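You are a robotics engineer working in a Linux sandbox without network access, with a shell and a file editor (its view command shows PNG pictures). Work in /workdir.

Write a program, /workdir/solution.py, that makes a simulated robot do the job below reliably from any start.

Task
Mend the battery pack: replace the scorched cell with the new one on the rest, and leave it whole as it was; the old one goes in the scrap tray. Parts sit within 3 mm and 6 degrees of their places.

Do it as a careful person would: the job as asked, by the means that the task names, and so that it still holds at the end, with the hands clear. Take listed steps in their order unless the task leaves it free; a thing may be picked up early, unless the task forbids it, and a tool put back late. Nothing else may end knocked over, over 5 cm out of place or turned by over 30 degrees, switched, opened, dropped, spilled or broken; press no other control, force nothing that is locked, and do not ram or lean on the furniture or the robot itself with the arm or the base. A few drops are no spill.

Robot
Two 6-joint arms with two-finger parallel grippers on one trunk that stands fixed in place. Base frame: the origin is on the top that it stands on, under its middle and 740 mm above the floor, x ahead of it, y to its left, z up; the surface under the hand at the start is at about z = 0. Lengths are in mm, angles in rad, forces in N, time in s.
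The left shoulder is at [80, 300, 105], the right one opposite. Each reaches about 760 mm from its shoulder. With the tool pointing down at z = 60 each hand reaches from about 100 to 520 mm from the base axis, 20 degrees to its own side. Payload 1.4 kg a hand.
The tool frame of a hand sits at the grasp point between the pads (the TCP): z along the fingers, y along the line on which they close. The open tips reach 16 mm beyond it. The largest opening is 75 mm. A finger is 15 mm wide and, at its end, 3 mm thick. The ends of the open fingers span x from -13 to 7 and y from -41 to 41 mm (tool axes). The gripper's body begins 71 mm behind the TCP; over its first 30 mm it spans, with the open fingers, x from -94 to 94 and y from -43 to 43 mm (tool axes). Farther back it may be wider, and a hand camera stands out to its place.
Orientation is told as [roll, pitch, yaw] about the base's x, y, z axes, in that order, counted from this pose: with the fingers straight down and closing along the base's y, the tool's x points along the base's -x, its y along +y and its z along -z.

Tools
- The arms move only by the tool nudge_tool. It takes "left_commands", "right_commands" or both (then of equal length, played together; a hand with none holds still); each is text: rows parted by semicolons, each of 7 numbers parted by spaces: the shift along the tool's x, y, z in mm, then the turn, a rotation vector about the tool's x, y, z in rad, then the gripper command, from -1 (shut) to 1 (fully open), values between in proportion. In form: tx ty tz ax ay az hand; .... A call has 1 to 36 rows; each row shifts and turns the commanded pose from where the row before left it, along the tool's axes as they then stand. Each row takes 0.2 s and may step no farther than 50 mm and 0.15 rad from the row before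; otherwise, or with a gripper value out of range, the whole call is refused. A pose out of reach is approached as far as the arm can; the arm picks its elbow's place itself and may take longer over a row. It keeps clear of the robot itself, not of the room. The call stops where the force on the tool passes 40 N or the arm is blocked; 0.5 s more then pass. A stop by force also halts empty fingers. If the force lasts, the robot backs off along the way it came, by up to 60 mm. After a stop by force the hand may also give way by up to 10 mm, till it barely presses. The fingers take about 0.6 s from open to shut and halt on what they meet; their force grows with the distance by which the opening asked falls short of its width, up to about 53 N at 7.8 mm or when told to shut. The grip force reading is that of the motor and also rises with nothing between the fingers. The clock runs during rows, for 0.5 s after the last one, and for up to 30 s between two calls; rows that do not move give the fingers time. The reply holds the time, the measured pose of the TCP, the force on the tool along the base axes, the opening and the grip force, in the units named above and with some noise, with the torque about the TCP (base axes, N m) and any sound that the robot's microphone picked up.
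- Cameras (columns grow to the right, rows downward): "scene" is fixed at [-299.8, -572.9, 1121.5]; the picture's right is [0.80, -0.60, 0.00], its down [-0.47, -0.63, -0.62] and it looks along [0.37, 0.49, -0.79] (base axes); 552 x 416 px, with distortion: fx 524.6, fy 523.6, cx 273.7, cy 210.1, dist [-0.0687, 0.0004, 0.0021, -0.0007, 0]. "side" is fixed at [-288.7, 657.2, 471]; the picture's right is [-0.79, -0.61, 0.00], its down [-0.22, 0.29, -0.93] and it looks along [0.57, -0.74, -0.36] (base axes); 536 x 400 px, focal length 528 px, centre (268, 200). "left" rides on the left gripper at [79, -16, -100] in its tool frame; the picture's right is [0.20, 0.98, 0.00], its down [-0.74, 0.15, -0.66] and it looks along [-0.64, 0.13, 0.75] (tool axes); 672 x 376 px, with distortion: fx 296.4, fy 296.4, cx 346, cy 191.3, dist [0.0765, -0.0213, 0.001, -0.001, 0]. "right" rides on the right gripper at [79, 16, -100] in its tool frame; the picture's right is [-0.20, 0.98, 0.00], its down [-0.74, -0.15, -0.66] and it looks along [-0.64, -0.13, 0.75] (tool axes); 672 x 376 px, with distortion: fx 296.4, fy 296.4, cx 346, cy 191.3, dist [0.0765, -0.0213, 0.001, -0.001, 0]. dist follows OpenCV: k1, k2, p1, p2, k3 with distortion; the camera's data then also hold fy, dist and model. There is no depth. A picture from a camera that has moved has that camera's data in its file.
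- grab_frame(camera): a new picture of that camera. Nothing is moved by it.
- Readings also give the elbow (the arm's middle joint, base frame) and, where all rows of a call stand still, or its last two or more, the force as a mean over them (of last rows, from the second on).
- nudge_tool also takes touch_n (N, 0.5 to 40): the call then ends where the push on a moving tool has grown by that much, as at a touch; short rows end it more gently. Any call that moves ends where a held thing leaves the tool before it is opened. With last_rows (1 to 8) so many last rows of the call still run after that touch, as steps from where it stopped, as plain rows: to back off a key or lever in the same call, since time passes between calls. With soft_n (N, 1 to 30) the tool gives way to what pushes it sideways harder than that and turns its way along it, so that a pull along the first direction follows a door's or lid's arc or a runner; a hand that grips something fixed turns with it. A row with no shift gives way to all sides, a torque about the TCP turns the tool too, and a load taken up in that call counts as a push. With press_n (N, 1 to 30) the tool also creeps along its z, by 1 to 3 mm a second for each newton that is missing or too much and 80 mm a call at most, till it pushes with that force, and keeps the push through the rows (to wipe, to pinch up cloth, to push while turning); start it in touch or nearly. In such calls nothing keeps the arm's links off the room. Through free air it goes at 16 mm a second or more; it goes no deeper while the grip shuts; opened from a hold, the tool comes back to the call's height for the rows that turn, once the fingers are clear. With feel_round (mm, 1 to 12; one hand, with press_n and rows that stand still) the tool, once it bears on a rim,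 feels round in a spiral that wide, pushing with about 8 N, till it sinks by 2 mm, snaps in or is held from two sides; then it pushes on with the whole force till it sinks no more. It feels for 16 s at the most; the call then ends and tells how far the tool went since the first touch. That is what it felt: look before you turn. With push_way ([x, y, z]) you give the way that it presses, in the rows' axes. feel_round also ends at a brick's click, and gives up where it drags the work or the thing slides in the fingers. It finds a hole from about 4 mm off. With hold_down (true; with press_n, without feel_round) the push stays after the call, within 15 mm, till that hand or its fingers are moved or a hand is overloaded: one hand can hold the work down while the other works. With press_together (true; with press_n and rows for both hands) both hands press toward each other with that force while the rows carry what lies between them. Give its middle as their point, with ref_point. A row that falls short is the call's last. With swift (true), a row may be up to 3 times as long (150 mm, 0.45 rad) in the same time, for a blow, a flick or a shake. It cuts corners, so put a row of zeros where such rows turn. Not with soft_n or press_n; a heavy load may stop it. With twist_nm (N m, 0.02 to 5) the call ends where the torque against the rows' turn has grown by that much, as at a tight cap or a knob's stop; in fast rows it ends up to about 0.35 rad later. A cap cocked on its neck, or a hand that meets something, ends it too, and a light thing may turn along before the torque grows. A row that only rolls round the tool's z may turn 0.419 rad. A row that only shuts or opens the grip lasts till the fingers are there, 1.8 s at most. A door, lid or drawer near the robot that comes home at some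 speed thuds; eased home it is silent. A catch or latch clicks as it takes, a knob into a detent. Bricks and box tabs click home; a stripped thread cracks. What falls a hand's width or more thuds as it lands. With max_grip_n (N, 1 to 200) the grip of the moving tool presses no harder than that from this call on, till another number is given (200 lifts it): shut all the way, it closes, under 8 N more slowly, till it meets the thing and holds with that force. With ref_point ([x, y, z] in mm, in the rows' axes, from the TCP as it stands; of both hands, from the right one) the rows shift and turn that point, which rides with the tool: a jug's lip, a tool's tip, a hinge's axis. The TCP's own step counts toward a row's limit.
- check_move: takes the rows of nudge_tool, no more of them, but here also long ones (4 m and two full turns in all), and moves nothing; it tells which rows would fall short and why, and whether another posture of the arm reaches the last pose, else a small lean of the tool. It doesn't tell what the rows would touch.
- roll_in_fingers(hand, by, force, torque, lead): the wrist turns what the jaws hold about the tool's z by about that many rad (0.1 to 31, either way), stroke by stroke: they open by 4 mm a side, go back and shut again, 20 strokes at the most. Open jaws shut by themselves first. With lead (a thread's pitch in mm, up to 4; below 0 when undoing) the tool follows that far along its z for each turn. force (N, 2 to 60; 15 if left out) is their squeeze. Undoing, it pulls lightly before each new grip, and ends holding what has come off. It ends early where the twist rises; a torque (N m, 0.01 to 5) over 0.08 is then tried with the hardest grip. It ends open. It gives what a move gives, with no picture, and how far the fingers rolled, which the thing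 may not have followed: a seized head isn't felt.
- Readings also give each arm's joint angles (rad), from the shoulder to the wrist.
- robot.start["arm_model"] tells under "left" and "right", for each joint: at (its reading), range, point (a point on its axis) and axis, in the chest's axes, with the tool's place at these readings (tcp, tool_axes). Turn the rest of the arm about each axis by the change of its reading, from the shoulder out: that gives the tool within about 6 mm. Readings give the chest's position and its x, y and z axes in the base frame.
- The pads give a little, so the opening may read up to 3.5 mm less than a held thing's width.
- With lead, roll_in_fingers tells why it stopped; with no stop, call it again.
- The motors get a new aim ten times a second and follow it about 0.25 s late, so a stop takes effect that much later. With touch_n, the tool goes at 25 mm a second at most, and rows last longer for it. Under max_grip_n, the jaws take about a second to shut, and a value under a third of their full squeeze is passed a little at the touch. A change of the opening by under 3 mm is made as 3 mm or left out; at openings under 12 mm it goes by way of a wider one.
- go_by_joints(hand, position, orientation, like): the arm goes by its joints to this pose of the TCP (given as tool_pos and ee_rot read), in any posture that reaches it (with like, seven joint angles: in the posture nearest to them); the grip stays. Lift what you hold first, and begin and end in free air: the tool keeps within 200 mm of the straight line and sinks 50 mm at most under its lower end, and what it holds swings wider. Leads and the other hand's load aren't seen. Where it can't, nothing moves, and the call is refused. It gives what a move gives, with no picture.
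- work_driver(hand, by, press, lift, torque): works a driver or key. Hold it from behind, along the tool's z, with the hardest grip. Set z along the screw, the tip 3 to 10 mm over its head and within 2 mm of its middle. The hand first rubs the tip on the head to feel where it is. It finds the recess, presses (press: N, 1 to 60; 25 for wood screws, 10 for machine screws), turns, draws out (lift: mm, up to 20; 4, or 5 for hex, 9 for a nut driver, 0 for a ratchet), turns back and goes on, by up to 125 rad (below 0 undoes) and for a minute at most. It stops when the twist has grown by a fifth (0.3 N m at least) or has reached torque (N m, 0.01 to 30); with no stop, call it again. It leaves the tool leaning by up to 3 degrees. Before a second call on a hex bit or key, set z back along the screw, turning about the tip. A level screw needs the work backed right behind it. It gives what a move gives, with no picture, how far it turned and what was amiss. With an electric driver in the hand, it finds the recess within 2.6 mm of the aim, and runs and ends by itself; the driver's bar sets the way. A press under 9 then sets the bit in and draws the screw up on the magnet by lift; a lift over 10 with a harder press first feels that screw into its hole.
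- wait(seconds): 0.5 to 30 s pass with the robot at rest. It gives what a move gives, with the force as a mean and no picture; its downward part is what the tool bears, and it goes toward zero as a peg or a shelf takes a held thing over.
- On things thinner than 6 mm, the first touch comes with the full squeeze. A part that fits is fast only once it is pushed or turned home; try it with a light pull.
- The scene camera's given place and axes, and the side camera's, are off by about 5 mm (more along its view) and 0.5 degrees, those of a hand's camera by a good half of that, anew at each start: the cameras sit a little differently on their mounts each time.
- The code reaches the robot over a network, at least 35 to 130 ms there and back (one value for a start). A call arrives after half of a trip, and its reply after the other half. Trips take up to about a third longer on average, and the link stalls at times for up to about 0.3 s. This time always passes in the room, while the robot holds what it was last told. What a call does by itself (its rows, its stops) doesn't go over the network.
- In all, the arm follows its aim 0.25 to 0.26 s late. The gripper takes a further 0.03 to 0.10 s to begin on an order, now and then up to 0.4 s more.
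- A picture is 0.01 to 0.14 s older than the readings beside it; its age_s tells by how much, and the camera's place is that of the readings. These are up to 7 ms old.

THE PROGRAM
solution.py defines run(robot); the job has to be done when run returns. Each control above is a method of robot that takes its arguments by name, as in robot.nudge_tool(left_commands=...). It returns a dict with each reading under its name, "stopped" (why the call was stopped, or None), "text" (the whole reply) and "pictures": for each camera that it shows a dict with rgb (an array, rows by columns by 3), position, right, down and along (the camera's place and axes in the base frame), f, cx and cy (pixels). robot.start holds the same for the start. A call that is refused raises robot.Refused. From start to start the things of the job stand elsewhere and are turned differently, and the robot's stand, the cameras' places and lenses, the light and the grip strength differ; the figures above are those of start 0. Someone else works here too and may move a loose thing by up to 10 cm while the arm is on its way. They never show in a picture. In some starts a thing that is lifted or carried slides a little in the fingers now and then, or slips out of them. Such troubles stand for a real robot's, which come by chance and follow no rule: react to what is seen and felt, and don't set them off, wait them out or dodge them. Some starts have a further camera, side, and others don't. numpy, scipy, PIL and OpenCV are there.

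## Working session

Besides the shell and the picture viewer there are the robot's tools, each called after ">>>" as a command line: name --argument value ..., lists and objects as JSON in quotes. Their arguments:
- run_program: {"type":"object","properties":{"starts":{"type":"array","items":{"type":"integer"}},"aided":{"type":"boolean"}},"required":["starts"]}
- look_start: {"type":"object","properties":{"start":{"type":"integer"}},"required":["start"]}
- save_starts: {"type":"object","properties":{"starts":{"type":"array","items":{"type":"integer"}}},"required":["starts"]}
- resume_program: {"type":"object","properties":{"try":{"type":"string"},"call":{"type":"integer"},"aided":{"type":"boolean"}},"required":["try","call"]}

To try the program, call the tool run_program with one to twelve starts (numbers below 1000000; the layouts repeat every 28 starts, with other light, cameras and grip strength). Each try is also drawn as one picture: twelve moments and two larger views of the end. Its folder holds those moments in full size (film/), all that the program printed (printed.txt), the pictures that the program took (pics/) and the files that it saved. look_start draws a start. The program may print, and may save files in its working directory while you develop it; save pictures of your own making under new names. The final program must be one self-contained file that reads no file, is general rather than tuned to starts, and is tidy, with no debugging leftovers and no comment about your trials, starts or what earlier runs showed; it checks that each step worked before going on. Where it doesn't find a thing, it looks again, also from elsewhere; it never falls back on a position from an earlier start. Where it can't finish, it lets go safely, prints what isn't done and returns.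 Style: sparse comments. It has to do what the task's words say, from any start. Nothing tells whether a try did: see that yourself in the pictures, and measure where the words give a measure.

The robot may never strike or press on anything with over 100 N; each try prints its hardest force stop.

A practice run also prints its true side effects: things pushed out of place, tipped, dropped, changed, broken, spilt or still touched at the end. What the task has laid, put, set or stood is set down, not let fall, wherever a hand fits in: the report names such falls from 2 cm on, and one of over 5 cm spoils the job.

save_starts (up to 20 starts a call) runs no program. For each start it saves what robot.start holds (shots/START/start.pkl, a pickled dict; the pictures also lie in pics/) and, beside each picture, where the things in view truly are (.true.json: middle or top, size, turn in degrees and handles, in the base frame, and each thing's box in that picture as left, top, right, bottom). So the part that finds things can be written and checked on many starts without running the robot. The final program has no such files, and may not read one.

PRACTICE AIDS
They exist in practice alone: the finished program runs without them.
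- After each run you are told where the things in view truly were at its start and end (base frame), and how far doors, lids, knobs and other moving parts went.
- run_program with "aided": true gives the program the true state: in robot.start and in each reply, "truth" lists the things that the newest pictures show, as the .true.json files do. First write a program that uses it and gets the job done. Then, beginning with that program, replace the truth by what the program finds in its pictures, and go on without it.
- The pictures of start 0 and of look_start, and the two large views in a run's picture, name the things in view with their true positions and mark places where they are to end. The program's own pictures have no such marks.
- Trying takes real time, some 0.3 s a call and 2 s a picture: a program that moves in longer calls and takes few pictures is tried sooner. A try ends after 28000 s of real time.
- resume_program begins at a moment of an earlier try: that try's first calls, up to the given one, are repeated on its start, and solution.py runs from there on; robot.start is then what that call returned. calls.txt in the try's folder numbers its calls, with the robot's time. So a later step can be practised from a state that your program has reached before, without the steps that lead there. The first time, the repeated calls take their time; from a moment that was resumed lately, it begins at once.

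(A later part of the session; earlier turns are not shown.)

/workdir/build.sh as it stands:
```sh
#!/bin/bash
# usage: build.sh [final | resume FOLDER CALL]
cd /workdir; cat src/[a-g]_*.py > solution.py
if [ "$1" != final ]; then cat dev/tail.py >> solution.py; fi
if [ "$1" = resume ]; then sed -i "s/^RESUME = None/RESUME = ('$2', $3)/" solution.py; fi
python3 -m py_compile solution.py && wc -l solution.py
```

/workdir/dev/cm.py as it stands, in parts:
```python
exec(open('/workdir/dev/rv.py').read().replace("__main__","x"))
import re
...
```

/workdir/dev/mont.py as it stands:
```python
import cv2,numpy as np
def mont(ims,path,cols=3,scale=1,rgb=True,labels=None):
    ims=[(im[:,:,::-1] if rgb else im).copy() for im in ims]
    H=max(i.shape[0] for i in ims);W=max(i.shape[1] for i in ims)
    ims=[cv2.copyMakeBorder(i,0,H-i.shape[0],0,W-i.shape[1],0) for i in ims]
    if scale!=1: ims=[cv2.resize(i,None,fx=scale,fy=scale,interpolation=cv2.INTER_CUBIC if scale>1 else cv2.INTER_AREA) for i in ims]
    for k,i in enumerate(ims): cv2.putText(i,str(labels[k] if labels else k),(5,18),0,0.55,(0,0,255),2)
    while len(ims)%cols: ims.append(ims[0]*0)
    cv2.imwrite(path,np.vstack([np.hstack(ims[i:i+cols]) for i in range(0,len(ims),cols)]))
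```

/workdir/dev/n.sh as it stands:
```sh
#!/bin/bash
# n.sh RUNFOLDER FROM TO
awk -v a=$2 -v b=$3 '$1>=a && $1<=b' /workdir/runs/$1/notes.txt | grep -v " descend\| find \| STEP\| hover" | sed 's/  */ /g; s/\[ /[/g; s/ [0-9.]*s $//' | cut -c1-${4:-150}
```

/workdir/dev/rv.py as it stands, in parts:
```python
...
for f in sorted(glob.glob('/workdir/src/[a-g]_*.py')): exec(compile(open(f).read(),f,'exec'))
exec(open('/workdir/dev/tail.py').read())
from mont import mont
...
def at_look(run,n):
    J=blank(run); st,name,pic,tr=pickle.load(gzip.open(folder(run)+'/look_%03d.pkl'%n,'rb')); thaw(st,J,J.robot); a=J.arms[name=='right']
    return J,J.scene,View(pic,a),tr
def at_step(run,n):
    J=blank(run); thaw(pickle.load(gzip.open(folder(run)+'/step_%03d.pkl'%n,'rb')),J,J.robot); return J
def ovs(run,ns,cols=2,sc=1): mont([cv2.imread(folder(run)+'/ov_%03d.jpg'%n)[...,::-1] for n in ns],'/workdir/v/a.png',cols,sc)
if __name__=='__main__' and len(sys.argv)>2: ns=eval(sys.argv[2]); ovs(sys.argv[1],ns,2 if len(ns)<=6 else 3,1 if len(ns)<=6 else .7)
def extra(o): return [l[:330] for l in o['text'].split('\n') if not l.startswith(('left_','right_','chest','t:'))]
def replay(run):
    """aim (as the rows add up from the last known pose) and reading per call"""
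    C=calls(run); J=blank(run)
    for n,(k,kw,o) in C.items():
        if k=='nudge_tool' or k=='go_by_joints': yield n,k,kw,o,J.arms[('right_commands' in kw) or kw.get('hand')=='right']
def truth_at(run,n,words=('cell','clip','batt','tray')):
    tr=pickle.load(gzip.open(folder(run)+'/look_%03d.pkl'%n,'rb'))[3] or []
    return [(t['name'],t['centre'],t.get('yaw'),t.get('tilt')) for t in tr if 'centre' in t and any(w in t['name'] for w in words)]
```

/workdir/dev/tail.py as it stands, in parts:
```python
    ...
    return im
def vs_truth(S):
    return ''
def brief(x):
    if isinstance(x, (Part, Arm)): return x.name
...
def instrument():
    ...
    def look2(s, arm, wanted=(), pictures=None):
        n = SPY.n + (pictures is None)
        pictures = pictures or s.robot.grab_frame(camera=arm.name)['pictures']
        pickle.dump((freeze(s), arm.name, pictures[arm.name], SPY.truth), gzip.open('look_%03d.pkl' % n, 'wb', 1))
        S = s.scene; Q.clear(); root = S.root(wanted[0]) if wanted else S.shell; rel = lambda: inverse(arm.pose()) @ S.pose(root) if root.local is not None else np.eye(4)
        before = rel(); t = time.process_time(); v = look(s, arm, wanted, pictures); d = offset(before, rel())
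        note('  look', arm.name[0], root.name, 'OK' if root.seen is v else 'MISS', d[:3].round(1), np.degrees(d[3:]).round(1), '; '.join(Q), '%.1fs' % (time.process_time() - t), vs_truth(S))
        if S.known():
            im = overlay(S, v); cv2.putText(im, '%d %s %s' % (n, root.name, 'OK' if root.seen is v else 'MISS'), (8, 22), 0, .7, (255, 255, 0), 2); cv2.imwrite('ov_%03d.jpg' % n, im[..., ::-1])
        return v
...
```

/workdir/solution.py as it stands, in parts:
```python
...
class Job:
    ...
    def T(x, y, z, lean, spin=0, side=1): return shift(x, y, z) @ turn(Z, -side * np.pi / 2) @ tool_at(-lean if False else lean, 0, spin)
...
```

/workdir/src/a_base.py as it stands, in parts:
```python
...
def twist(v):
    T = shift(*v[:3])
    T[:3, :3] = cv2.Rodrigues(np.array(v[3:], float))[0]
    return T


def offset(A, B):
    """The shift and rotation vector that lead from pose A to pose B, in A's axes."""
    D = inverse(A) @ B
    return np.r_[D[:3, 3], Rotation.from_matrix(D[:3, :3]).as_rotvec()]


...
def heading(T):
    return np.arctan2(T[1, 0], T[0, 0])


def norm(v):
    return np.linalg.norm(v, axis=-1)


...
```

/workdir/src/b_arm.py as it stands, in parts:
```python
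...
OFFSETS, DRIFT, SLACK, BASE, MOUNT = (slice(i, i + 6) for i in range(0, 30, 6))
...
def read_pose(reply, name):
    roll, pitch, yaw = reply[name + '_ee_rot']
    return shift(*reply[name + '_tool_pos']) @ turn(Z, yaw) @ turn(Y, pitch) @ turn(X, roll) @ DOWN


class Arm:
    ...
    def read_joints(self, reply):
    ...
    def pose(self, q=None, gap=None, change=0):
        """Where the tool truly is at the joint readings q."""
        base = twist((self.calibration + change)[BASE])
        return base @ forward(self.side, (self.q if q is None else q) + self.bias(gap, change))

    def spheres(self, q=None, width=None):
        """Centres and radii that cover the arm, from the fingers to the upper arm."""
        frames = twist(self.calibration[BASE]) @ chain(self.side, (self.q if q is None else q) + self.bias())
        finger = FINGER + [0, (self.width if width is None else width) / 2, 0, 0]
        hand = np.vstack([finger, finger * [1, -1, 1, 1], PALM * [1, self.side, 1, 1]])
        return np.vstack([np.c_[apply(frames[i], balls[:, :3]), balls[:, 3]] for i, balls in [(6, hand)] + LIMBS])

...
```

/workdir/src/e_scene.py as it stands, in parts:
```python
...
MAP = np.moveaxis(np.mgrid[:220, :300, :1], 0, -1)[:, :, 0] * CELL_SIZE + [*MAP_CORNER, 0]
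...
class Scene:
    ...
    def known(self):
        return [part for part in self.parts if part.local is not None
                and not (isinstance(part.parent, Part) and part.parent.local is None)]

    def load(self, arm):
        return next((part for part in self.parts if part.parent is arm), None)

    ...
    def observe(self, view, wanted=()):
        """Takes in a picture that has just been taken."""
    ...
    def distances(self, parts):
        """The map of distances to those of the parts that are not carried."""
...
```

```bash
cd /workdir; dev/n.sh 030_start6 50 71; echo; dev/n.sh 030_start3 42 50;  dev/n.sh 030_start3 90 112;  python3 dev/rv.py 030_start6 "[61,63,68]"; cp v/a.png v/b.png;  python3 - <<'E'
exec(open('/workdir/dev/rv.py').read().replace("__main__","x"))
for run,ns in (('030_start6',(64,65,66)),('030_start3',(96,97,109,110))):
    for n,k,kw,o,a in replay(run):
        if n in ns:
            rows=np.array([[float(v) for v in r.split()] for r in kw[a.name+'_commands'].split(';')]); T=np.eye(4)
            for r in rows: T=T@twist(r[:6])
            e=offset(np.eye(4),T); print(run[4:],n,a.name,a.read_joints(o),o[a.name+'_tool_pos'],np.round(o[a.name+'_force']),'moved %.0f %.2f'%(norm(e[:3]),norm(e[3:])))
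E
```

```text
 50 138.3 look r pack OK [-0.8 -0.5 1.1] [-0.2 -0.1 -0.2] lid+clip 0.74
 51 139.6 settle True [0.2 0.3 -1.1] [0. -0.1 0.1]
 52 141.7 settle True [-0.1 0. -0.2] [-0.2 0.1 0.3]
 53 143.5 grip r 0 40.0
 54 144.8 push r 7 [251.7 -201.5 24.1] F [-1. -1. -6.] other z 18.8 [-1. 2. 29.]
 55 146.0 push r 11 [251.9 -201.2 24.7] F [-1. -1. -11.] other z 18.8 [-0. 1. 30.]
 56 147.5 ! nudge_tool None pop 
 56 147.5 push r 15 [257. -185.8 57.3] F [-0. -0. -2.] other z 18.7 [-1. 1. 29.]
 58 151.0 push l 0 [250.5 -107.1 28.4] F [-2. 3. 3.] other z 66.9 [-0. -1. -3.]
 59 152.6 grip l 56 56.1
 61 154.9 look l pack OK [1.6 -1.2 0. ] [-0.3 0.1 0.8] lid 0.79; scra 1.00; clip 0.95
 61 154.9 park clip
 62 159.8 lay_down right . T(250,-330,13|91,t0)
 64 162.7 look r clip OK [-0.4 -0.1 1. ] [-0.1 -0.1 0. ] clip 0.98; lid 0.81
 65 165.1 settle True [0. 1.6 1.5] [0.1 0.5 0.1]
 66 166.9 SETBACK something lies under the clip
 66 166.9 recover
 67 169.0 park clip
 67 169.0 lay_down right . T(290,-330,13|91,t0)
 69 170.9 look r clip OK [-0. -0.1 0.3] [0. 0.1 0. ] clip 1.00; lid 0.83
 70 173.3 settle True [-0.7 -0.5 1. ] [-0.1 -0.2 0.1]
 71 175.2 SETBACK something lies under the clip
 71 175.2 recover

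 42 110.7 look r pack OK [-1.8 -0.1 0.2] [0.1 -0.3 -0. ] lid+clip 0.91
 44 113.6 look r pack OK [-0.3 0.5 1.6] [-0. 0.2 -0. ] lid+clip+clip 0.92; new 0.76
 44 113.6 settle True [-0.6 1. -0.9] [0. -0.3 0.3]
 48 119.3 settle False [-1.6 -0.3 -0.2] [-0.3 0. 0.1]
 49 125.5 grip r 0 45.6
 49 125.5 SETBACK the fingers missed the pack
 49 125.5 recover
 50 127.1 grip r 60 59.5
 91 195.5 look l pack OK [-0.3 0.8 -0.1] [0.2 0. 0. ] lid+clip 0.92; scra 1.00
 93 198.0 settle True [-0.2 -0.2 1.9] [0.2 -0.6 -0. ]
 95 201.2 settle True [0.6 0.2 -0.1] [0.3 -0. -0.1]
 96 202.8 grip l 0 33.2
 97 205.0 ! nudge_tool stopped in row 6 (left hand): the arm was blocked (hand on something outside); the commanded pose is now the measured one None 
 97 205.0 SETBACK the left hand was held up
 97 205.0 recover
 98 206.6 grip l 47 47.4
100 209.6 pull_out clip .
100 209.6 hold_down left T(-18,0,29|180,t16) 56
100 209.6 close_on left pack T(-18,0,29|180,t16) 56
102 211.3 look l pack OK [-0. 0.2 1. ] [0.1 -0.1 0.1] lid+clip 0.91; scra 1.00
104 213.7 look l pack OK [0.3 -0.6 -0.1] [0. -0. -0.1] lid+clip 0.91; scra 1.00
106 216.0 settle True [-0.5 0.1 -2.2] [1.1 0.4 -0.4]
107 217.9 settle True [-0.7 -0.1 -1.1] [0.2 0.1 -0. ]
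108 219.5 grip l 0 33.2
109 221.3 push l -31 [254.7 -147.8 16.7] F [1. -2. 29.] other z 415.1 [0. -1. -0.]
109 221.3 SETBACK the holding fingers slid off
109 221.3 recover
110 222.9 ! nudge_tool stopped in row 4 (left hand): the arm was blocked (hand on something outside); the commanded pose is now the measured one None 
110 222.9 SETBACK the left hand was held up
111 223.8 pull_out clip .
111 223.8 hold_down left T(-6,0,29|180,t16) 56
111 223.8 close_on left pack T(-6,0,29|180,t16) 56
start6 65 right [-0.78  0.36  0.63  1.19  0.5   0.66] [238.4, -331.8, 30.0] [2. 0. 5.] moved 46 0.02
start6 66 right [-0.78  0.36  0.63  1.19  0.5   0.66] [238.3, -332.0, 29.4] [ 2.  1. 16.] moved 14 0.01
start3 96 left [-1.1   0.94 -0.75  1.17 -0.19  0.42] [270.9, -148.0, 27.6] [-2.  5.  2.] moved 0 0.00
start3 97 left [-1.1   0.94 -0.73  1.16 -0.19  0.42] [271.3, -147.6, 27.3] [-0.  2.  3.] moved 121 0.34
start3 109 left [-1.1   0.89 -0.61  1.11 -0.16  0.43] [269.2, -132.8, 16.6] [ 1. -2. 29.] moved 112 0.32
start3 110 left [-1.09  0.87 -0.62  1.1  -0.16  0.43] [276.1, -136.1, 26.7] [-1.  2.  5.] moved 0 0.00[ WARN:0@0.330] global loadsave.cpp:275 findDecoder imread_('/workdir/runs/030_start6/ov_063.jpg'): can't open/read file: check file path/integrity
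Traceback (most recent call last):
  File "/workdir/dev/rv.py", line 20, in <module>
    if __name__=='__main__' and len(sys.argv)>2: ns=eval(sys.argv[2]); ovs(sys.argv[1],ns,2 if len(ns)<=6 else 3,1 if len(ns)<=6 else .7)
                                                                       ~~~^^^^^^^^^^^^^^^^^^^^^^^^^^^^^^^^^^^^^^^^^^^^^^^^^^^^^^^^^^^^^^^
  File "/workdir/dev/rv.py", line 19, in ovs
    def ovs(run,ns,cols=2,sc=1): mont([cv2.imread(folder(run)+'/ov_%03d.jpg'%n)[...,::-1] for n in ns],'/workdir/v/a.png',cols,sc)
                                       ~~~~~~~~~~~~~~~~~~~~~~~~~~~~~~~~~~~~~~~~^^^^^^^^^^
TypeError: 'NoneType' object is not subscriptable
```

```bash
cd /workdir; ls runs/030_start6/film; python3 - <<'E'
exec(open('/workdir/dev/rv.py').read().replace("__main__","x"))
def maps(S):
    im=np.full(S.bare.shape+(3,),128,np.uint8); im[S.bare]=(90,200,90); im[S.bulky]=(255,200,0); im[S.from_tall<0]=(255,0,0); im[S.distances(S.known())==0]=(0,0,0)
    im[(norm(MAP[...,:2]-[60,300])<55)|(norm(MAP[...,:2]-[60,-300])<55)|(norm(MAP)<50)]=(0,0,255)
    return cv2.resize(im[::-1,::-1],None,fx=1.84,fy=1.89,interpolation=cv2.INTER_NEAREST)[:416,:552]
fs=sorted(glob.glob('runs/030_start6/film/*')); ims=[cv2.imread(f)[...,::-1] for f in fs]
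mont([cv2.resize(ims[8],(552,416))]+[maps(at_step('030_start%d'%s,22).scene) for s in (6,5,8,3,9)],'v/a.png',3,1)
E
```

```text
00_0s.png
01_17s.png
02_40s.png
03_69s.png
04_93s.png
05_104s.png
06_122s.png
07_144s.png
08_163s.png
09_195s.png
10_216s.png
11_236s.png
```

View /workdir/v/a.png

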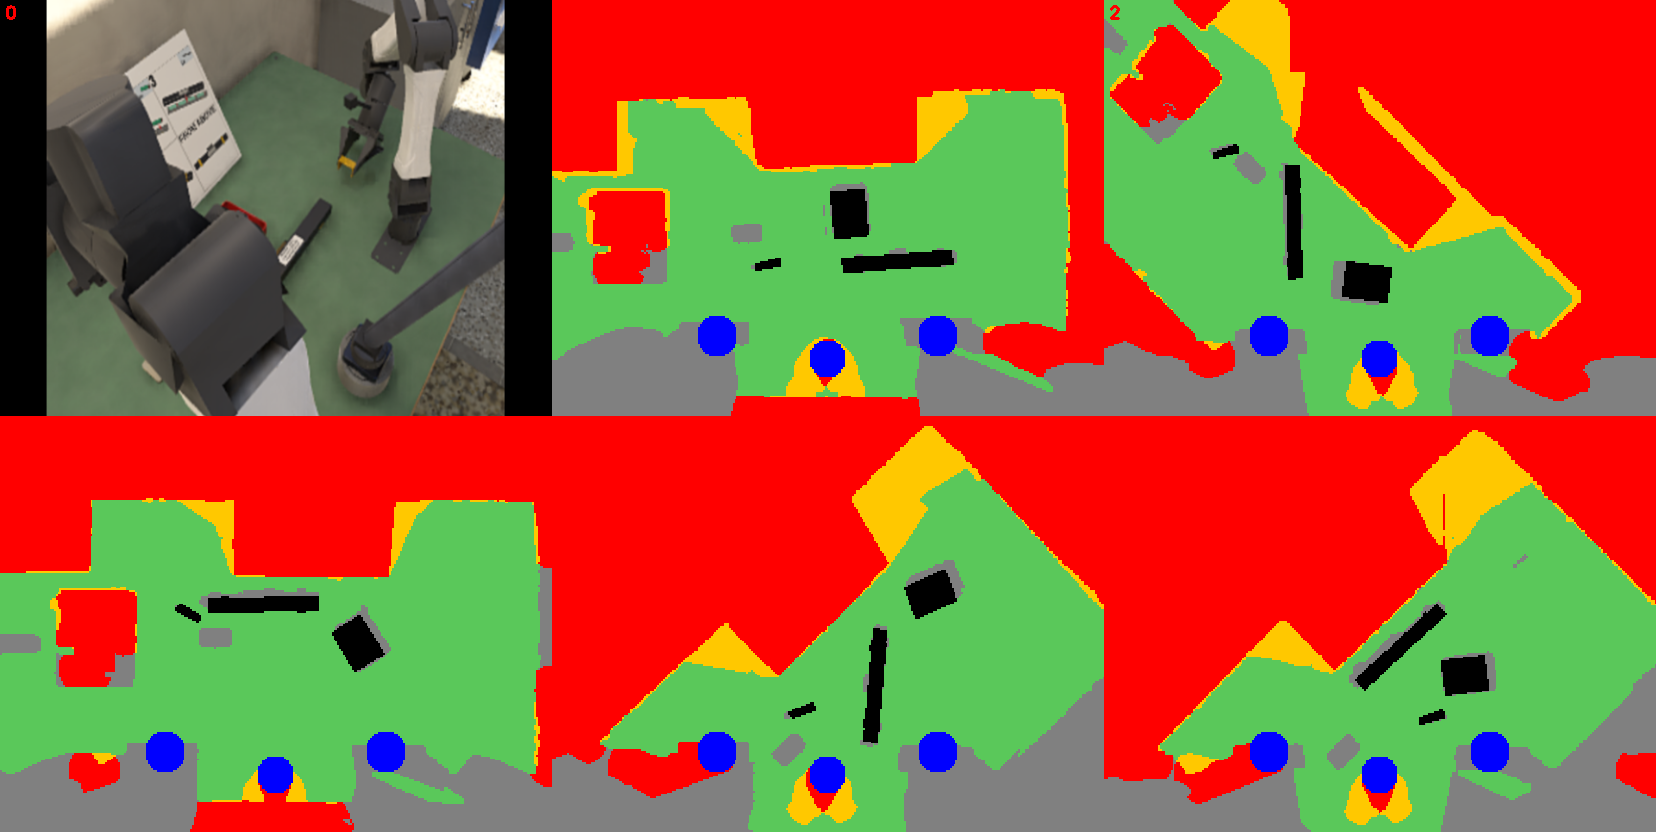

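```bash
cd /workdir; python3 - <<'E'
s=open('dev/tail.py').read()
s=s.replace("def vs_truth(S):\n    return ''\n",'''def vs_truth(S, truth=None, only=None):
    out = []; truth = [t for t in truth or SPY.truth or [] if 'centre' in t]
    for p, name in [(S.lid, 'battery lid'), (S.clips[0], 'lid clip'), (S.clips[1], 'lid clip'), (S.old, 'scorched cell'), (S.new, 'cell'), (S.cells[0], 'cell')]:
        ts = [t for t in truth if t['name'] == name]
        if p in S.known() and ts and (only is None or p in only):
            T = S.pose(p); t = min(ts, key=lambda t: norm(T[:3, 3] - t['centre']))
            out.append('%s(%.0f,%.0f,%.0f|%.0f)' % (p.name[:3], *(T[:3, 3] - t['centre']), (np.degrees(heading(T)) - t['yaw'] + 90) % 180 - 90))
    return ' '.join(out)
''').replace("vs_truth(S))","vs_truth(S, None, [S.load(arm), root] + [S.lid if S.lid.parent is S.shell else S.cells[0]] * (root is S.shell)))")
open('dev/tail.py','w').write(s)
E
python3 - <<'E'
exec(open('/workdir/dev/rv.py').read().replace("__main__","x"))
run='030_start6'
for n in (24,26,33,39,48,50,61,64,69):
    try: J,S,v,tr=at_look(run,n)
    except FileNotFoundError: continue
    S.observe(v,[S.shell]); a=v.arm; print(n,a.name[0],vs_truth(S,tr),np.degrees(a.calibration[OFFSETS]).round(1),(a.calibration[BASE]*[1,1,1,57,57,57]).round(1),(a.calibration[MOUNT]*[1,1,1,57,57,57]).round(1))
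print(truth_at(run,64),truth_at(run,69)); print(S.clips[0].local, S.clips[1].local,a.spheres()[14:24])
E
```

```text
24 r lid(13,4,1|0) cli(13,4,0|0) cli(13,3,1|0) new(14,9,-1|-0) [ 0.1  0.1 -0.8 -2.5  0.2  0. ] [ 1.  -3.8 -3.8 -1.  -0.6  0.1] [ 1.1 -1.6  2.8 -0.1 -0.3  0. ]
26 r lid(13,3,1|0) cli(13,4,0|0) cli(13,3,1|0) new(14,9,-0|-0) [ 0.1  0.  -0.6 -2.6  0.2  0. ] [ 0.9 -4.  -3.2 -1.  -0.6  0.1] [ 1.1 -1.5  2.8 -0.1 -0.3  0. ]
48 r lid(13,2,1|0) cli(14,2,0|0) cli(13,1,1|0) new(13,8,-1|0) [ 0.2 -0.5  0.1 -2.5 -0.   0. ] [ 3.9 -1.8 -2.9 -0.7 -0.7  0.5] [ 1.1 -1.6  2.7 -0.2 -0.3  0. ]
50 r lid(13,1,1|0) cli(14,1,0|0) cli(13,1,1|0) new(13,8,-1|0) [ 0.3 -0.6  0.1 -2.4 -0.2  0.1] [ 3.8 -1.7 -3.  -0.7 -0.6  0.5] [ 1.1 -1.6  2.6 -0.2 -0.3  0. ]
61 l lid(13,4,1|1) cli(15,2,2|0) cli(11,3,1|1) new(13,8,-1|0) [ 0.3  0.1  0.1 -3.3 -1.3  0.7] [ 0.   6.6 -1.2  0.3 -0.8  0.2] [-0.6  2.2 -2.9  0.  -0.1 -0.1]
64 r lid(13,4,1|1) cli(17,3,5|-0) cli(11,3,1|1) new(13,7,-1|0) [ 0.3 -0.7  0.2 -2.4 -0.2  0.1] [ 4.3 -1.3 -2.5 -0.6 -0.6  0.6] [ 1.1 -1.6  2.6 -0.2 -0.3  0. ]
69 r lid(13,3,1|1) cli(17,3,6|1) cli(11,2,1|1) new(13,7,-1|0) [ 0.3 -0.7  0.2 -2.4 -0.2  0.1] [ 4.3 -1.3 -2.5 -0.6 -0.6  0.6] [ 1.1 -1.6  2.6 -0.2 -0.3  0. ]
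[('battery shell', [244.0, -95.0, 8.0], -90.0, 0), ('cell', [236.0, 154.0, 9.0], -81.0, 0), ('battery lid', [237.0, -96.0, 15.0], -90.0, 0), ('lid clip', [237.0, 9.0, 15.0], -90.0, 0), ('lid clip', [233.0, -330.0, 54.0], -89.0, 1), ('scrap tray', [369.0, -66.0, 14.0], 4.0, 0)] [('battery shell', [244.0, -95.0, 8.0], -90.0, 0), ('cell', [236.0, 154.0, 9.0], -81.0, 0), ('battery lid', [237.0, -96.0, 15.0], -90.0, 0), ('lid clip', [237.0, 9.0, 15.0], -90.0, 0), ('lid clip', [273.0, -334.0, 52.0], -90.0, 1), ('scrap tray', [369.0, -66.0, 14.0], 4.0, 0)]
[[ 0.75 -0.01  0.66 -1.13]
 [-0.01 -1.   -0.    0.2 ]
 [ 0.66 -0.01 -0.75  7.33]
 [ 0.    0.    0.    1.  ]] [[  1.     0.    -0.   103.74]
 [ -0.     1.     0.     0.08]
 [  0.    -0.     1.    15.75]
 [  0.     0.     0.     1.  ]] [[ 271.66 -405.4   115.22   30.  ]
 [ 307.66 -405.25  115.23   30.  ]
 [ 271.83 -443.03   85.35   32.  ]
 [ 307.83 -442.88   85.37   32.  ]
 [ 289.83 -448.13  131.11   36.  ]
 [ 289.9  -467.53  156.63   36.  ]
 [ 305.38 -348.    200.39   26.  ]
 [ 297.56 -387.07  170.62   15.  ]
 [ 324.36 -500.75  133.51   43.  ]
 [ 334.58 -511.91  220.11   55.  ]]
```

```bash
cd /workdir && ./build.sh && wc -l src/* && cat src/a_base.py src/b_arm.py
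```

```text
1741 solution.py
  118 src/a_base.py
  194 src/b_arm.py
  102 src/c_view.py
  100 src/d_parts.py
  369 src/e_scene.py
  273 src/f_plan.py
  464 src/g_task.py
 1620 total
"""Replaces the scorched cell of a battery pack, using both arms and their hand cameras."""
import contextlib
import itertools

import cv2
import numpy as np
from scipy import ndimage
from scipy.spatial.transform import Rotation

X, Y, Z = 0, 1, 2


class Setback(Exception):
    """A step did not work, but may be tried again."""


# ---------------------------------------------------------------- geometry

def shift(x=0.0, y=0.0, z=0.0):
    T = np.eye(4)
    T[:3, 3] = x, y, z
    return T


def turn(axis, angle):
    T = np.eye(4)
    i, j = (axis + 1) % 3, (axis + 2) % 3
    T[i, i] = T[j, j] = np.cos(angle)
    T[j, i] = np.sin(angle)
    T[i, j] = -T[j, i]
    return T


def inverse(T):
    out = np.eye(4)
    out[:3, :3] = T[:3, :3].T
    out[:3, 3] = -T[:3, 3] @ T[:3, :3]
    return out


def apply(T, points):
    return np.asarray(points) @ T[:3, :3].T + T[:3, 3]


def twist(v):
    T = shift(*v[:3])
    T[:3, :3] = cv2.Rodrigues(np.array(v[3:], float))[0]
    return T


def offset(A, B):
    """The shift and rotation vector that lead from pose A to pose B, in A's axes."""
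    D = inverse(A) @ B
    return np.r_[D[:3, 3], Rotation.from_matrix(D[:3, :3]).as_rotvec()]


def raised(T, height):
    return shift(z=height) @ T


def heading(T):
    return np.arctan2(T[1, 0], T[0, 0])


def norm(v):
    return np.linalg.norm(v, axis=-1)


# ---------------------------------------------------------------- kinematics

DOWN = turn(Y, np.pi)
TO_TOOL = shift(166.3, 0, -44) @ turn(Y, np.pi / 2)
AXES = Z, Y, Y, Y, Z, X
LINKS = [shift(20), shift(z=264), shift(245, 0, 60), shift(74), shift()]
LOWER = np.array([-2.3, -1.53, -1.24, -1.53, -1.53, -2.05])
UPPER = np.array([2.3, 2.05, 1.48, 1.53, 1.53, 2.05])


def chain(side, q):
    """The frames of the six joints and of the tool."""
    frames = [shift(60, 300 * side, 105) @ turn(Z, q[0])]
    for link, axis, angle in zip(LINKS, AXES[1:], q[1:]):
        frames.append(frames[-1] @ link @ turn(axis, angle))
    return frames + [frames[-1] @ TO_TOOL]


def forward(side, q):
    return chain(side, q)[-1]


def jacobian(side, q, point=(0, 0, 0)):
    frames = chain(side, q)
    axes = np.array([F[:3, axis] for F, axis in zip(frames, AXES)])
    levers = apply(frames[-1], point) - [F[:3, 3] for F in frames[:6]]
    return np.vstack([np.cross(axes, levers).T, axes.T])


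def backward(side, T):
    wrist = T @ inverse(TO_TOOL)
    w = wrist[:3, 3] - [60, 300 * side, 105]
    swing = np.arctan2(w[1], w[0])
    M = turn(Z, -swing) @ wrist
    pitch = np.arctan2(-M[2, 0], M[0, 0])
    out, up = np.hypot(w[0], w[1]) - 20 - 74 * np.cos(pitch), w[2] + 74 * np.sin(pitch)
    reach = np.hypot(out, up)
    cosine = (264 ** 2 + reach ** 2 - 245 ** 2 - 60 ** 2) / (2 * 264 * reach)
    if abs(cosine) > 1:
        return None
    shoulder = np.arctan2(out, up) - np.arccos(cosine)
    forearm = np.arctan2(264 * np.cos(shoulder) - up, out - 264 * np.sin(shoulder)) + np.arctan2(60, 245)
    return np.array([swing, shoulder, forearm - shoulder, pitch - forearm,
                     np.arcsin(np.clip(M[1, 0], -1, 1)), np.arctan2(-M[1, 2], M[1, 1])])


def joint_room(q):
    return min((q - LOWER).min(), (UPPER - q).min())


# ---------------------------------------------------------------- moving a soft arm

STIFFNESS = np.array([80, 80, 80, 10, 10, 10]) * 1e3
FRICTION = np.array([7, 22, 19, 18, 20, 13]) * 1e-3
BACKLASH = np.array([2.7, 0.5, 0.0, 1.0, 2.0, 2.0]) * 1e-3
# An arm's calibration: joint offsets, posture-bound joint errors, backlash, base pose, camera mount.
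OFFSETS, DRIFT, SLACK, BASE, MOUNT = (slice(i, i + 6) for i in range(0, 30, 6))
CALIBRATION_SPREAD = np.r_[[0.02] * 3, [0.06] * 3, np.array([1.2, 1.5, 1.5, 4, 3, 2]) * 1e-3, [8e-4] * 6,
                           [5] * 3, [0.012] * 3, [2, 2, 3], [0.006] * 3]
FINGER = np.array([(-3, 1.5, 9, 7), (-5, 3, -5, 11), (-8, 6, -22, 15), (-12, 10, -45, 21), (-38, 6, -50, 17),
                   (-15, 12, -65, 24), (-68, 8, -66, 22)])
PALM = np.array([(-20, 18, -85, 30), (-20, -18, -85, 30), (-68, 18, -87, 32), (-68, -18, -87, 32),
                 (-42, 0, -125, 36), (-40, 0, -157, 36), (79, -16, -112, 26), (30, -8, -115, 15)])
LIMBS = [(4, np.array([(5, 0, 50, 43)])), (3, np.array([(-5, 0, 22, 55)])),
         (2, np.array([(195, 0, 60, 38), (145, 0, 60, 38), (95, 0, 60, 38), (45, 0, 50, 42), (0, 0, 0, 48)])),
         (1, np.array([(0, 0, 195, 42), (0, 0, 130, 42), (0, 0, 65, 42)]))]
JOINT_SETS = [list(s) for n in range(1, 7) for s in itertools.combinations(range(6), n)]


def read_pose(reply, name):
    roll, pitch, yaw = reply[name + '_ee_rot']
    return shift(*reply[name + '_tool_pos']) @ turn(Z, yaw) @ turn(Y, pitch) @ turn(X, roll) @ DOWN


class Arm:
    def __init__(self, robot, name, side):
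        self.robot, self.name, self.side = robot, name, side
        self.calibration = np.zeros(30)
        self.lead = np.array([FRICTION, -FRICTION])
        self.gap = np.zeros(6)
        self.q = self.aim = self.read_joints(robot.start)
        self.other, self.in_step = None, False
        self.width = self.opening = robot.start[name + '_gripper_width']
        self.sounds, self.gain, self.held_width, self.weight = '', np.ones(3), 0, 0
        picture = robot.start['pictures'][name]
        u, _, v = np.linalg.svd(np.array([picture[k] for k in ('right', 'down', 'along')]).T)
        camera = shift(*picture['position'])
        camera[:3, :3] = u @ v
        self.mount = inverse(forward(side, self.q)) @ camera

    def read_joints(self, reply):
        r, s = reply[self.name + '_joint angles'], self.side
        q = np.array([-s * r[0], r[1], r[3] - np.pi / 2, r[4], s * (r[5] - np.pi / 2), -s * r[6]])
        T = forward(s, q)
        weights = np.repeat([1 / 0.15, 1 / 0.001], 3)
        error = (offset(T, read_pose(reply, self.name)).reshape(2, 3) @ T[:3, :3].T).ravel() * weights
        J = jacobian(s, q) * weights[:, None]
        return q + np.linalg.solve(J.T @ J + np.eye(6) / 0.0006 ** 2, J.T @ error)

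    def refresh(self, reply):
        q = self.read_joints(reply)
        self.gap = np.clip(self.gap + (q - self.q) / BACKLASH.max(), -1, 1)
        self.q, self.width = q, reply[self.name + '_gripper_width']
        self.sounds += str(reply.get('heard') or '')

    def bias(self, gap=None, change=0):
        c = self.calibration + change
        return c[OFFSETS] + c[DRIFT] - (BACKLASH + c[SLACK]) * (self.gap if gap is None else gap)

    def pose(self, q=None, gap=None, change=0):
        """Where the tool truly is at the joint readings q."""
        base = twist((self.calibration + change)[BASE])
        return base @ forward(self.side, (self.q if q is None else q) + self.bias(gap, change))

    def spheres(self, q=None, width=None):
        """Centres and radii that cover the arm, from the fingers to the upper arm."""
        frames = twist(self.calibration[BASE]) @ chain(self.side, (self.q if q is None else q) + self.bias())
        finger = FINGER + [0, (self.width if width is None else width) / 2, 0, 0]
        hand = np.vstack([finger, finger * [1, -1, 1, 1], PALM * [1, self.side, 1, 1]])
        return np.vstack([np.c_[apply(frames[i], balls[:, :3]), balls[:, 3]] for i, balls in [(6, hand)] + LIMBS])

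    def joints(self, T):
        """The joint readings that put the tool at T, or None."""
        q = backward(self.side, inverse(twist(self.calibration[BASE])) @ T)
        return None if q is None or joint_room(q - self.bias()) < 0 else q - self.bias()

    def send(self, aims, still=1):
        rows, grip = [], np.clip(self.opening / 37.5 - 1, -1, 1)
        for aim in aims:
            aim = np.clip(aim, LOWER, UPPER)
            step = offset(forward(self.side, self.aim), forward(self.side, aim))
            count = int(max(norm(step[:3]) / 42, norm(step[3:]) / 0.13)) + 1
            poses = [forward(self.side, q) for q in np.linspace(self.aim, aim, count + 1)]
            rows += [offset(a, b) for a, b in zip(poses, poses[1:])]
            self.aim = aim
        rows += [np.zeros(6)] * still
        for i in range(0, len(rows), 36):
            text = '; '.join(' '.join('%.5f' % v for v in (*row, grip)) for row in rows[i:i + 36])
            reply = self.robot.nudge_tool(**{self.name + '_commands': text})
            self.refresh(reply)
            self.other.refresh(reply)
            lost = self.width < self.held_width - 5
            if lost or reply['stopped'] or 'out of reach' in reply['text']:
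                self.aim, self.in_step = self.q + self.leading(0), False
                raise Setback('the %s hand %s' % (self.name, 'lost its load' if lost else 'was held up'))

    def reset_aim(self):
        """Makes the robot's commanded pose known again; needs free air."""
        T = forward(self.side, np.clip(self.q, LOWER, UPPER))
        angles = Rotation.from_matrix((T @ DOWN)[:3, :3]).as_euler('xyz')
        try:
            self.refresh(self.robot.go_by_joints(hand=self.name, position=T[:3, 3].tolist(),
                                                 orientation=angles.tolist()))
            self.aim, self.in_step = backward(self.side, T), True
        except self.robot.Refused:
            pass

    def grip(self, opening):
        self.opening, self.held_width, self.weight = opening, 0, 0
        self.send([], still=4)
        self.held_width = self.width if opening == 0 else 0

    def leading(self, way):
        """How far the aim has to lead each joint to move it up, down or, at way 0, not at all."""
        return self.lead.mean(0) + way * (self.lead[0] - self.lead[1]) / 2 + self.give(self.q, self.weight)

    def give(self, q, force):
        return jacobian(self.side, q)[2] * force / STIFFNESS

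    def learn_lead(self, way, extra=0):
        for j in np.flatnonzero(way):
            row = int(way[j] < 0)
            seen = np.clip((self.aim - self.q - self.give(self.q, self.weight) + extra)[j] * way[j], 0, 2.5 * FRICTION[j]) * way[j]
            self.lead[row, j] += 0.35 * (seen - self.lead[row, j])

    def follow(self, path, pace=30, free=True):
        """Runs through joint waypoints at about `pace` mm a row."""
        path = np.array([self.q] + list(path))
        poses = [forward(self.side, q) for q in path]
        steps = np.array([offset(a, b) for a, b in zip(poses, poses[1:])])
        along = np.r_[0, np.cumsum(np.maximum(norm(steps[:, :3]), 280 * norm(steps[:, 3:])) + 1e-6)]
        count = np.arange(int(along[-1] / pace) + 3) + 1
        speed = np.minimum(1, np.minimum(count / 2.5, count[::-1] / 4))
        marks = np.cumsum(speed) / speed.sum() * along[-1]
        stops = np.array([np.interp(marks, along, joint) for joint in path.T]).T
        rates = np.diff(stops, axis=0, prepend=[self.q])
        ways = np.clip(rates / (0.08 * abs(rates).max(1, keepdims=True) + 1e-4), -1, 1)
        self.send(stops + self.leading(ways))
        way = np.trunc(ways[-1])
        self.gap = np.where(way != 0, way, self.gap)
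        if free and along[-1] > 10:
            self.learn_lead(way)

    def line(self, goal, pace=20, free=True):
        start = self.pose()
        step = offset(start, goal)
        path = [self.joints(start @ twist(step * t)) for t in np.linspace(0, 1, int(norm(step[:3]) / 8) + 2)[1:]]
        if any(q is None for q in path):
            raise Setback('a pose is out of reach')
        self.follow(path, pace, free)

    def settle(self, goal, tolerance, points=((0, 0, 0),), tries=5):
        """Trims single joints till the given tool points are in place; the others rest on their friction."""
        def error():
            T = self.pose()
            spin = T[:3, :3] @ offset(T, goal)[3:]
            return (apply(goal, points) - apply(T, points)) * [1, 1, 0.4], spin * 25

        for _ in range(tries):
            gaps, spin = error()
            if max(norm(gaps).max(), norm(spin)) < tolerance:
                return True
            blocks = [jacobian(self.side, self.q + self.bias(), p) for p in points]
            J = np.vstack([b[:3] * [[1], [1], [0.4]] for b in blocks] + [blocks[0][3:] * 25])
            wanted = np.r_[gaps.ravel(), spin]
            options = []
            for chosen in JOINT_SETS:
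                step = np.zeros(6)
                step[chosen] = np.linalg.lstsq(J[:, chosen], wanted, rcond=None)[0]
                noise = np.sum((J[:, chosen] * 0.0007) ** 2) + np.sum((J * step * 0.12) ** 2)
                options.append((np.sum((wanted - J @ step) ** 2) + noise, step))
            step = min(options, key=lambda option: option[0])[1]
            way, before = np.sign(step), self.q
            step += abs(way) * (way - self.gap) * (BACKLASH + self.calibration[SLACK])
            self.send([self.q + step + self.leading(way) - way * 0.001])
            self.learn_lead(way, way * 0.002 * (way * (self.q - before) < 0.0007))
        gaps, spin = error()
        return max(norm(gaps).max(), norm(spin)) < tolerance

    def dip(self, depth, rows=3):
        """Goes down by the shoulder alone, which is more repeatable than a move of all joints."""
        way = np.eye(6)[1]
        step = way * depth / -jacobian(self.side, self.q)[2, 1]
        self.send([self.q + self.leading(way) + step * t for t in np.linspace(0, 1, rows + 1)])

    def pushing(self, q, force):
        """The aim at which the tool, held up at q, pushes upward with that force."""
        give = self.give(q, force)
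        return q + self.leading(0) + give + 0.5 * FRICTION * np.clip(give / 0.02, -1, 1)

    def push(self, force, q=None, rows=3):
        self.send(np.linspace(self.aim, self.pushing(self.q if q is None else q, force), rows + 1)[1:])
```

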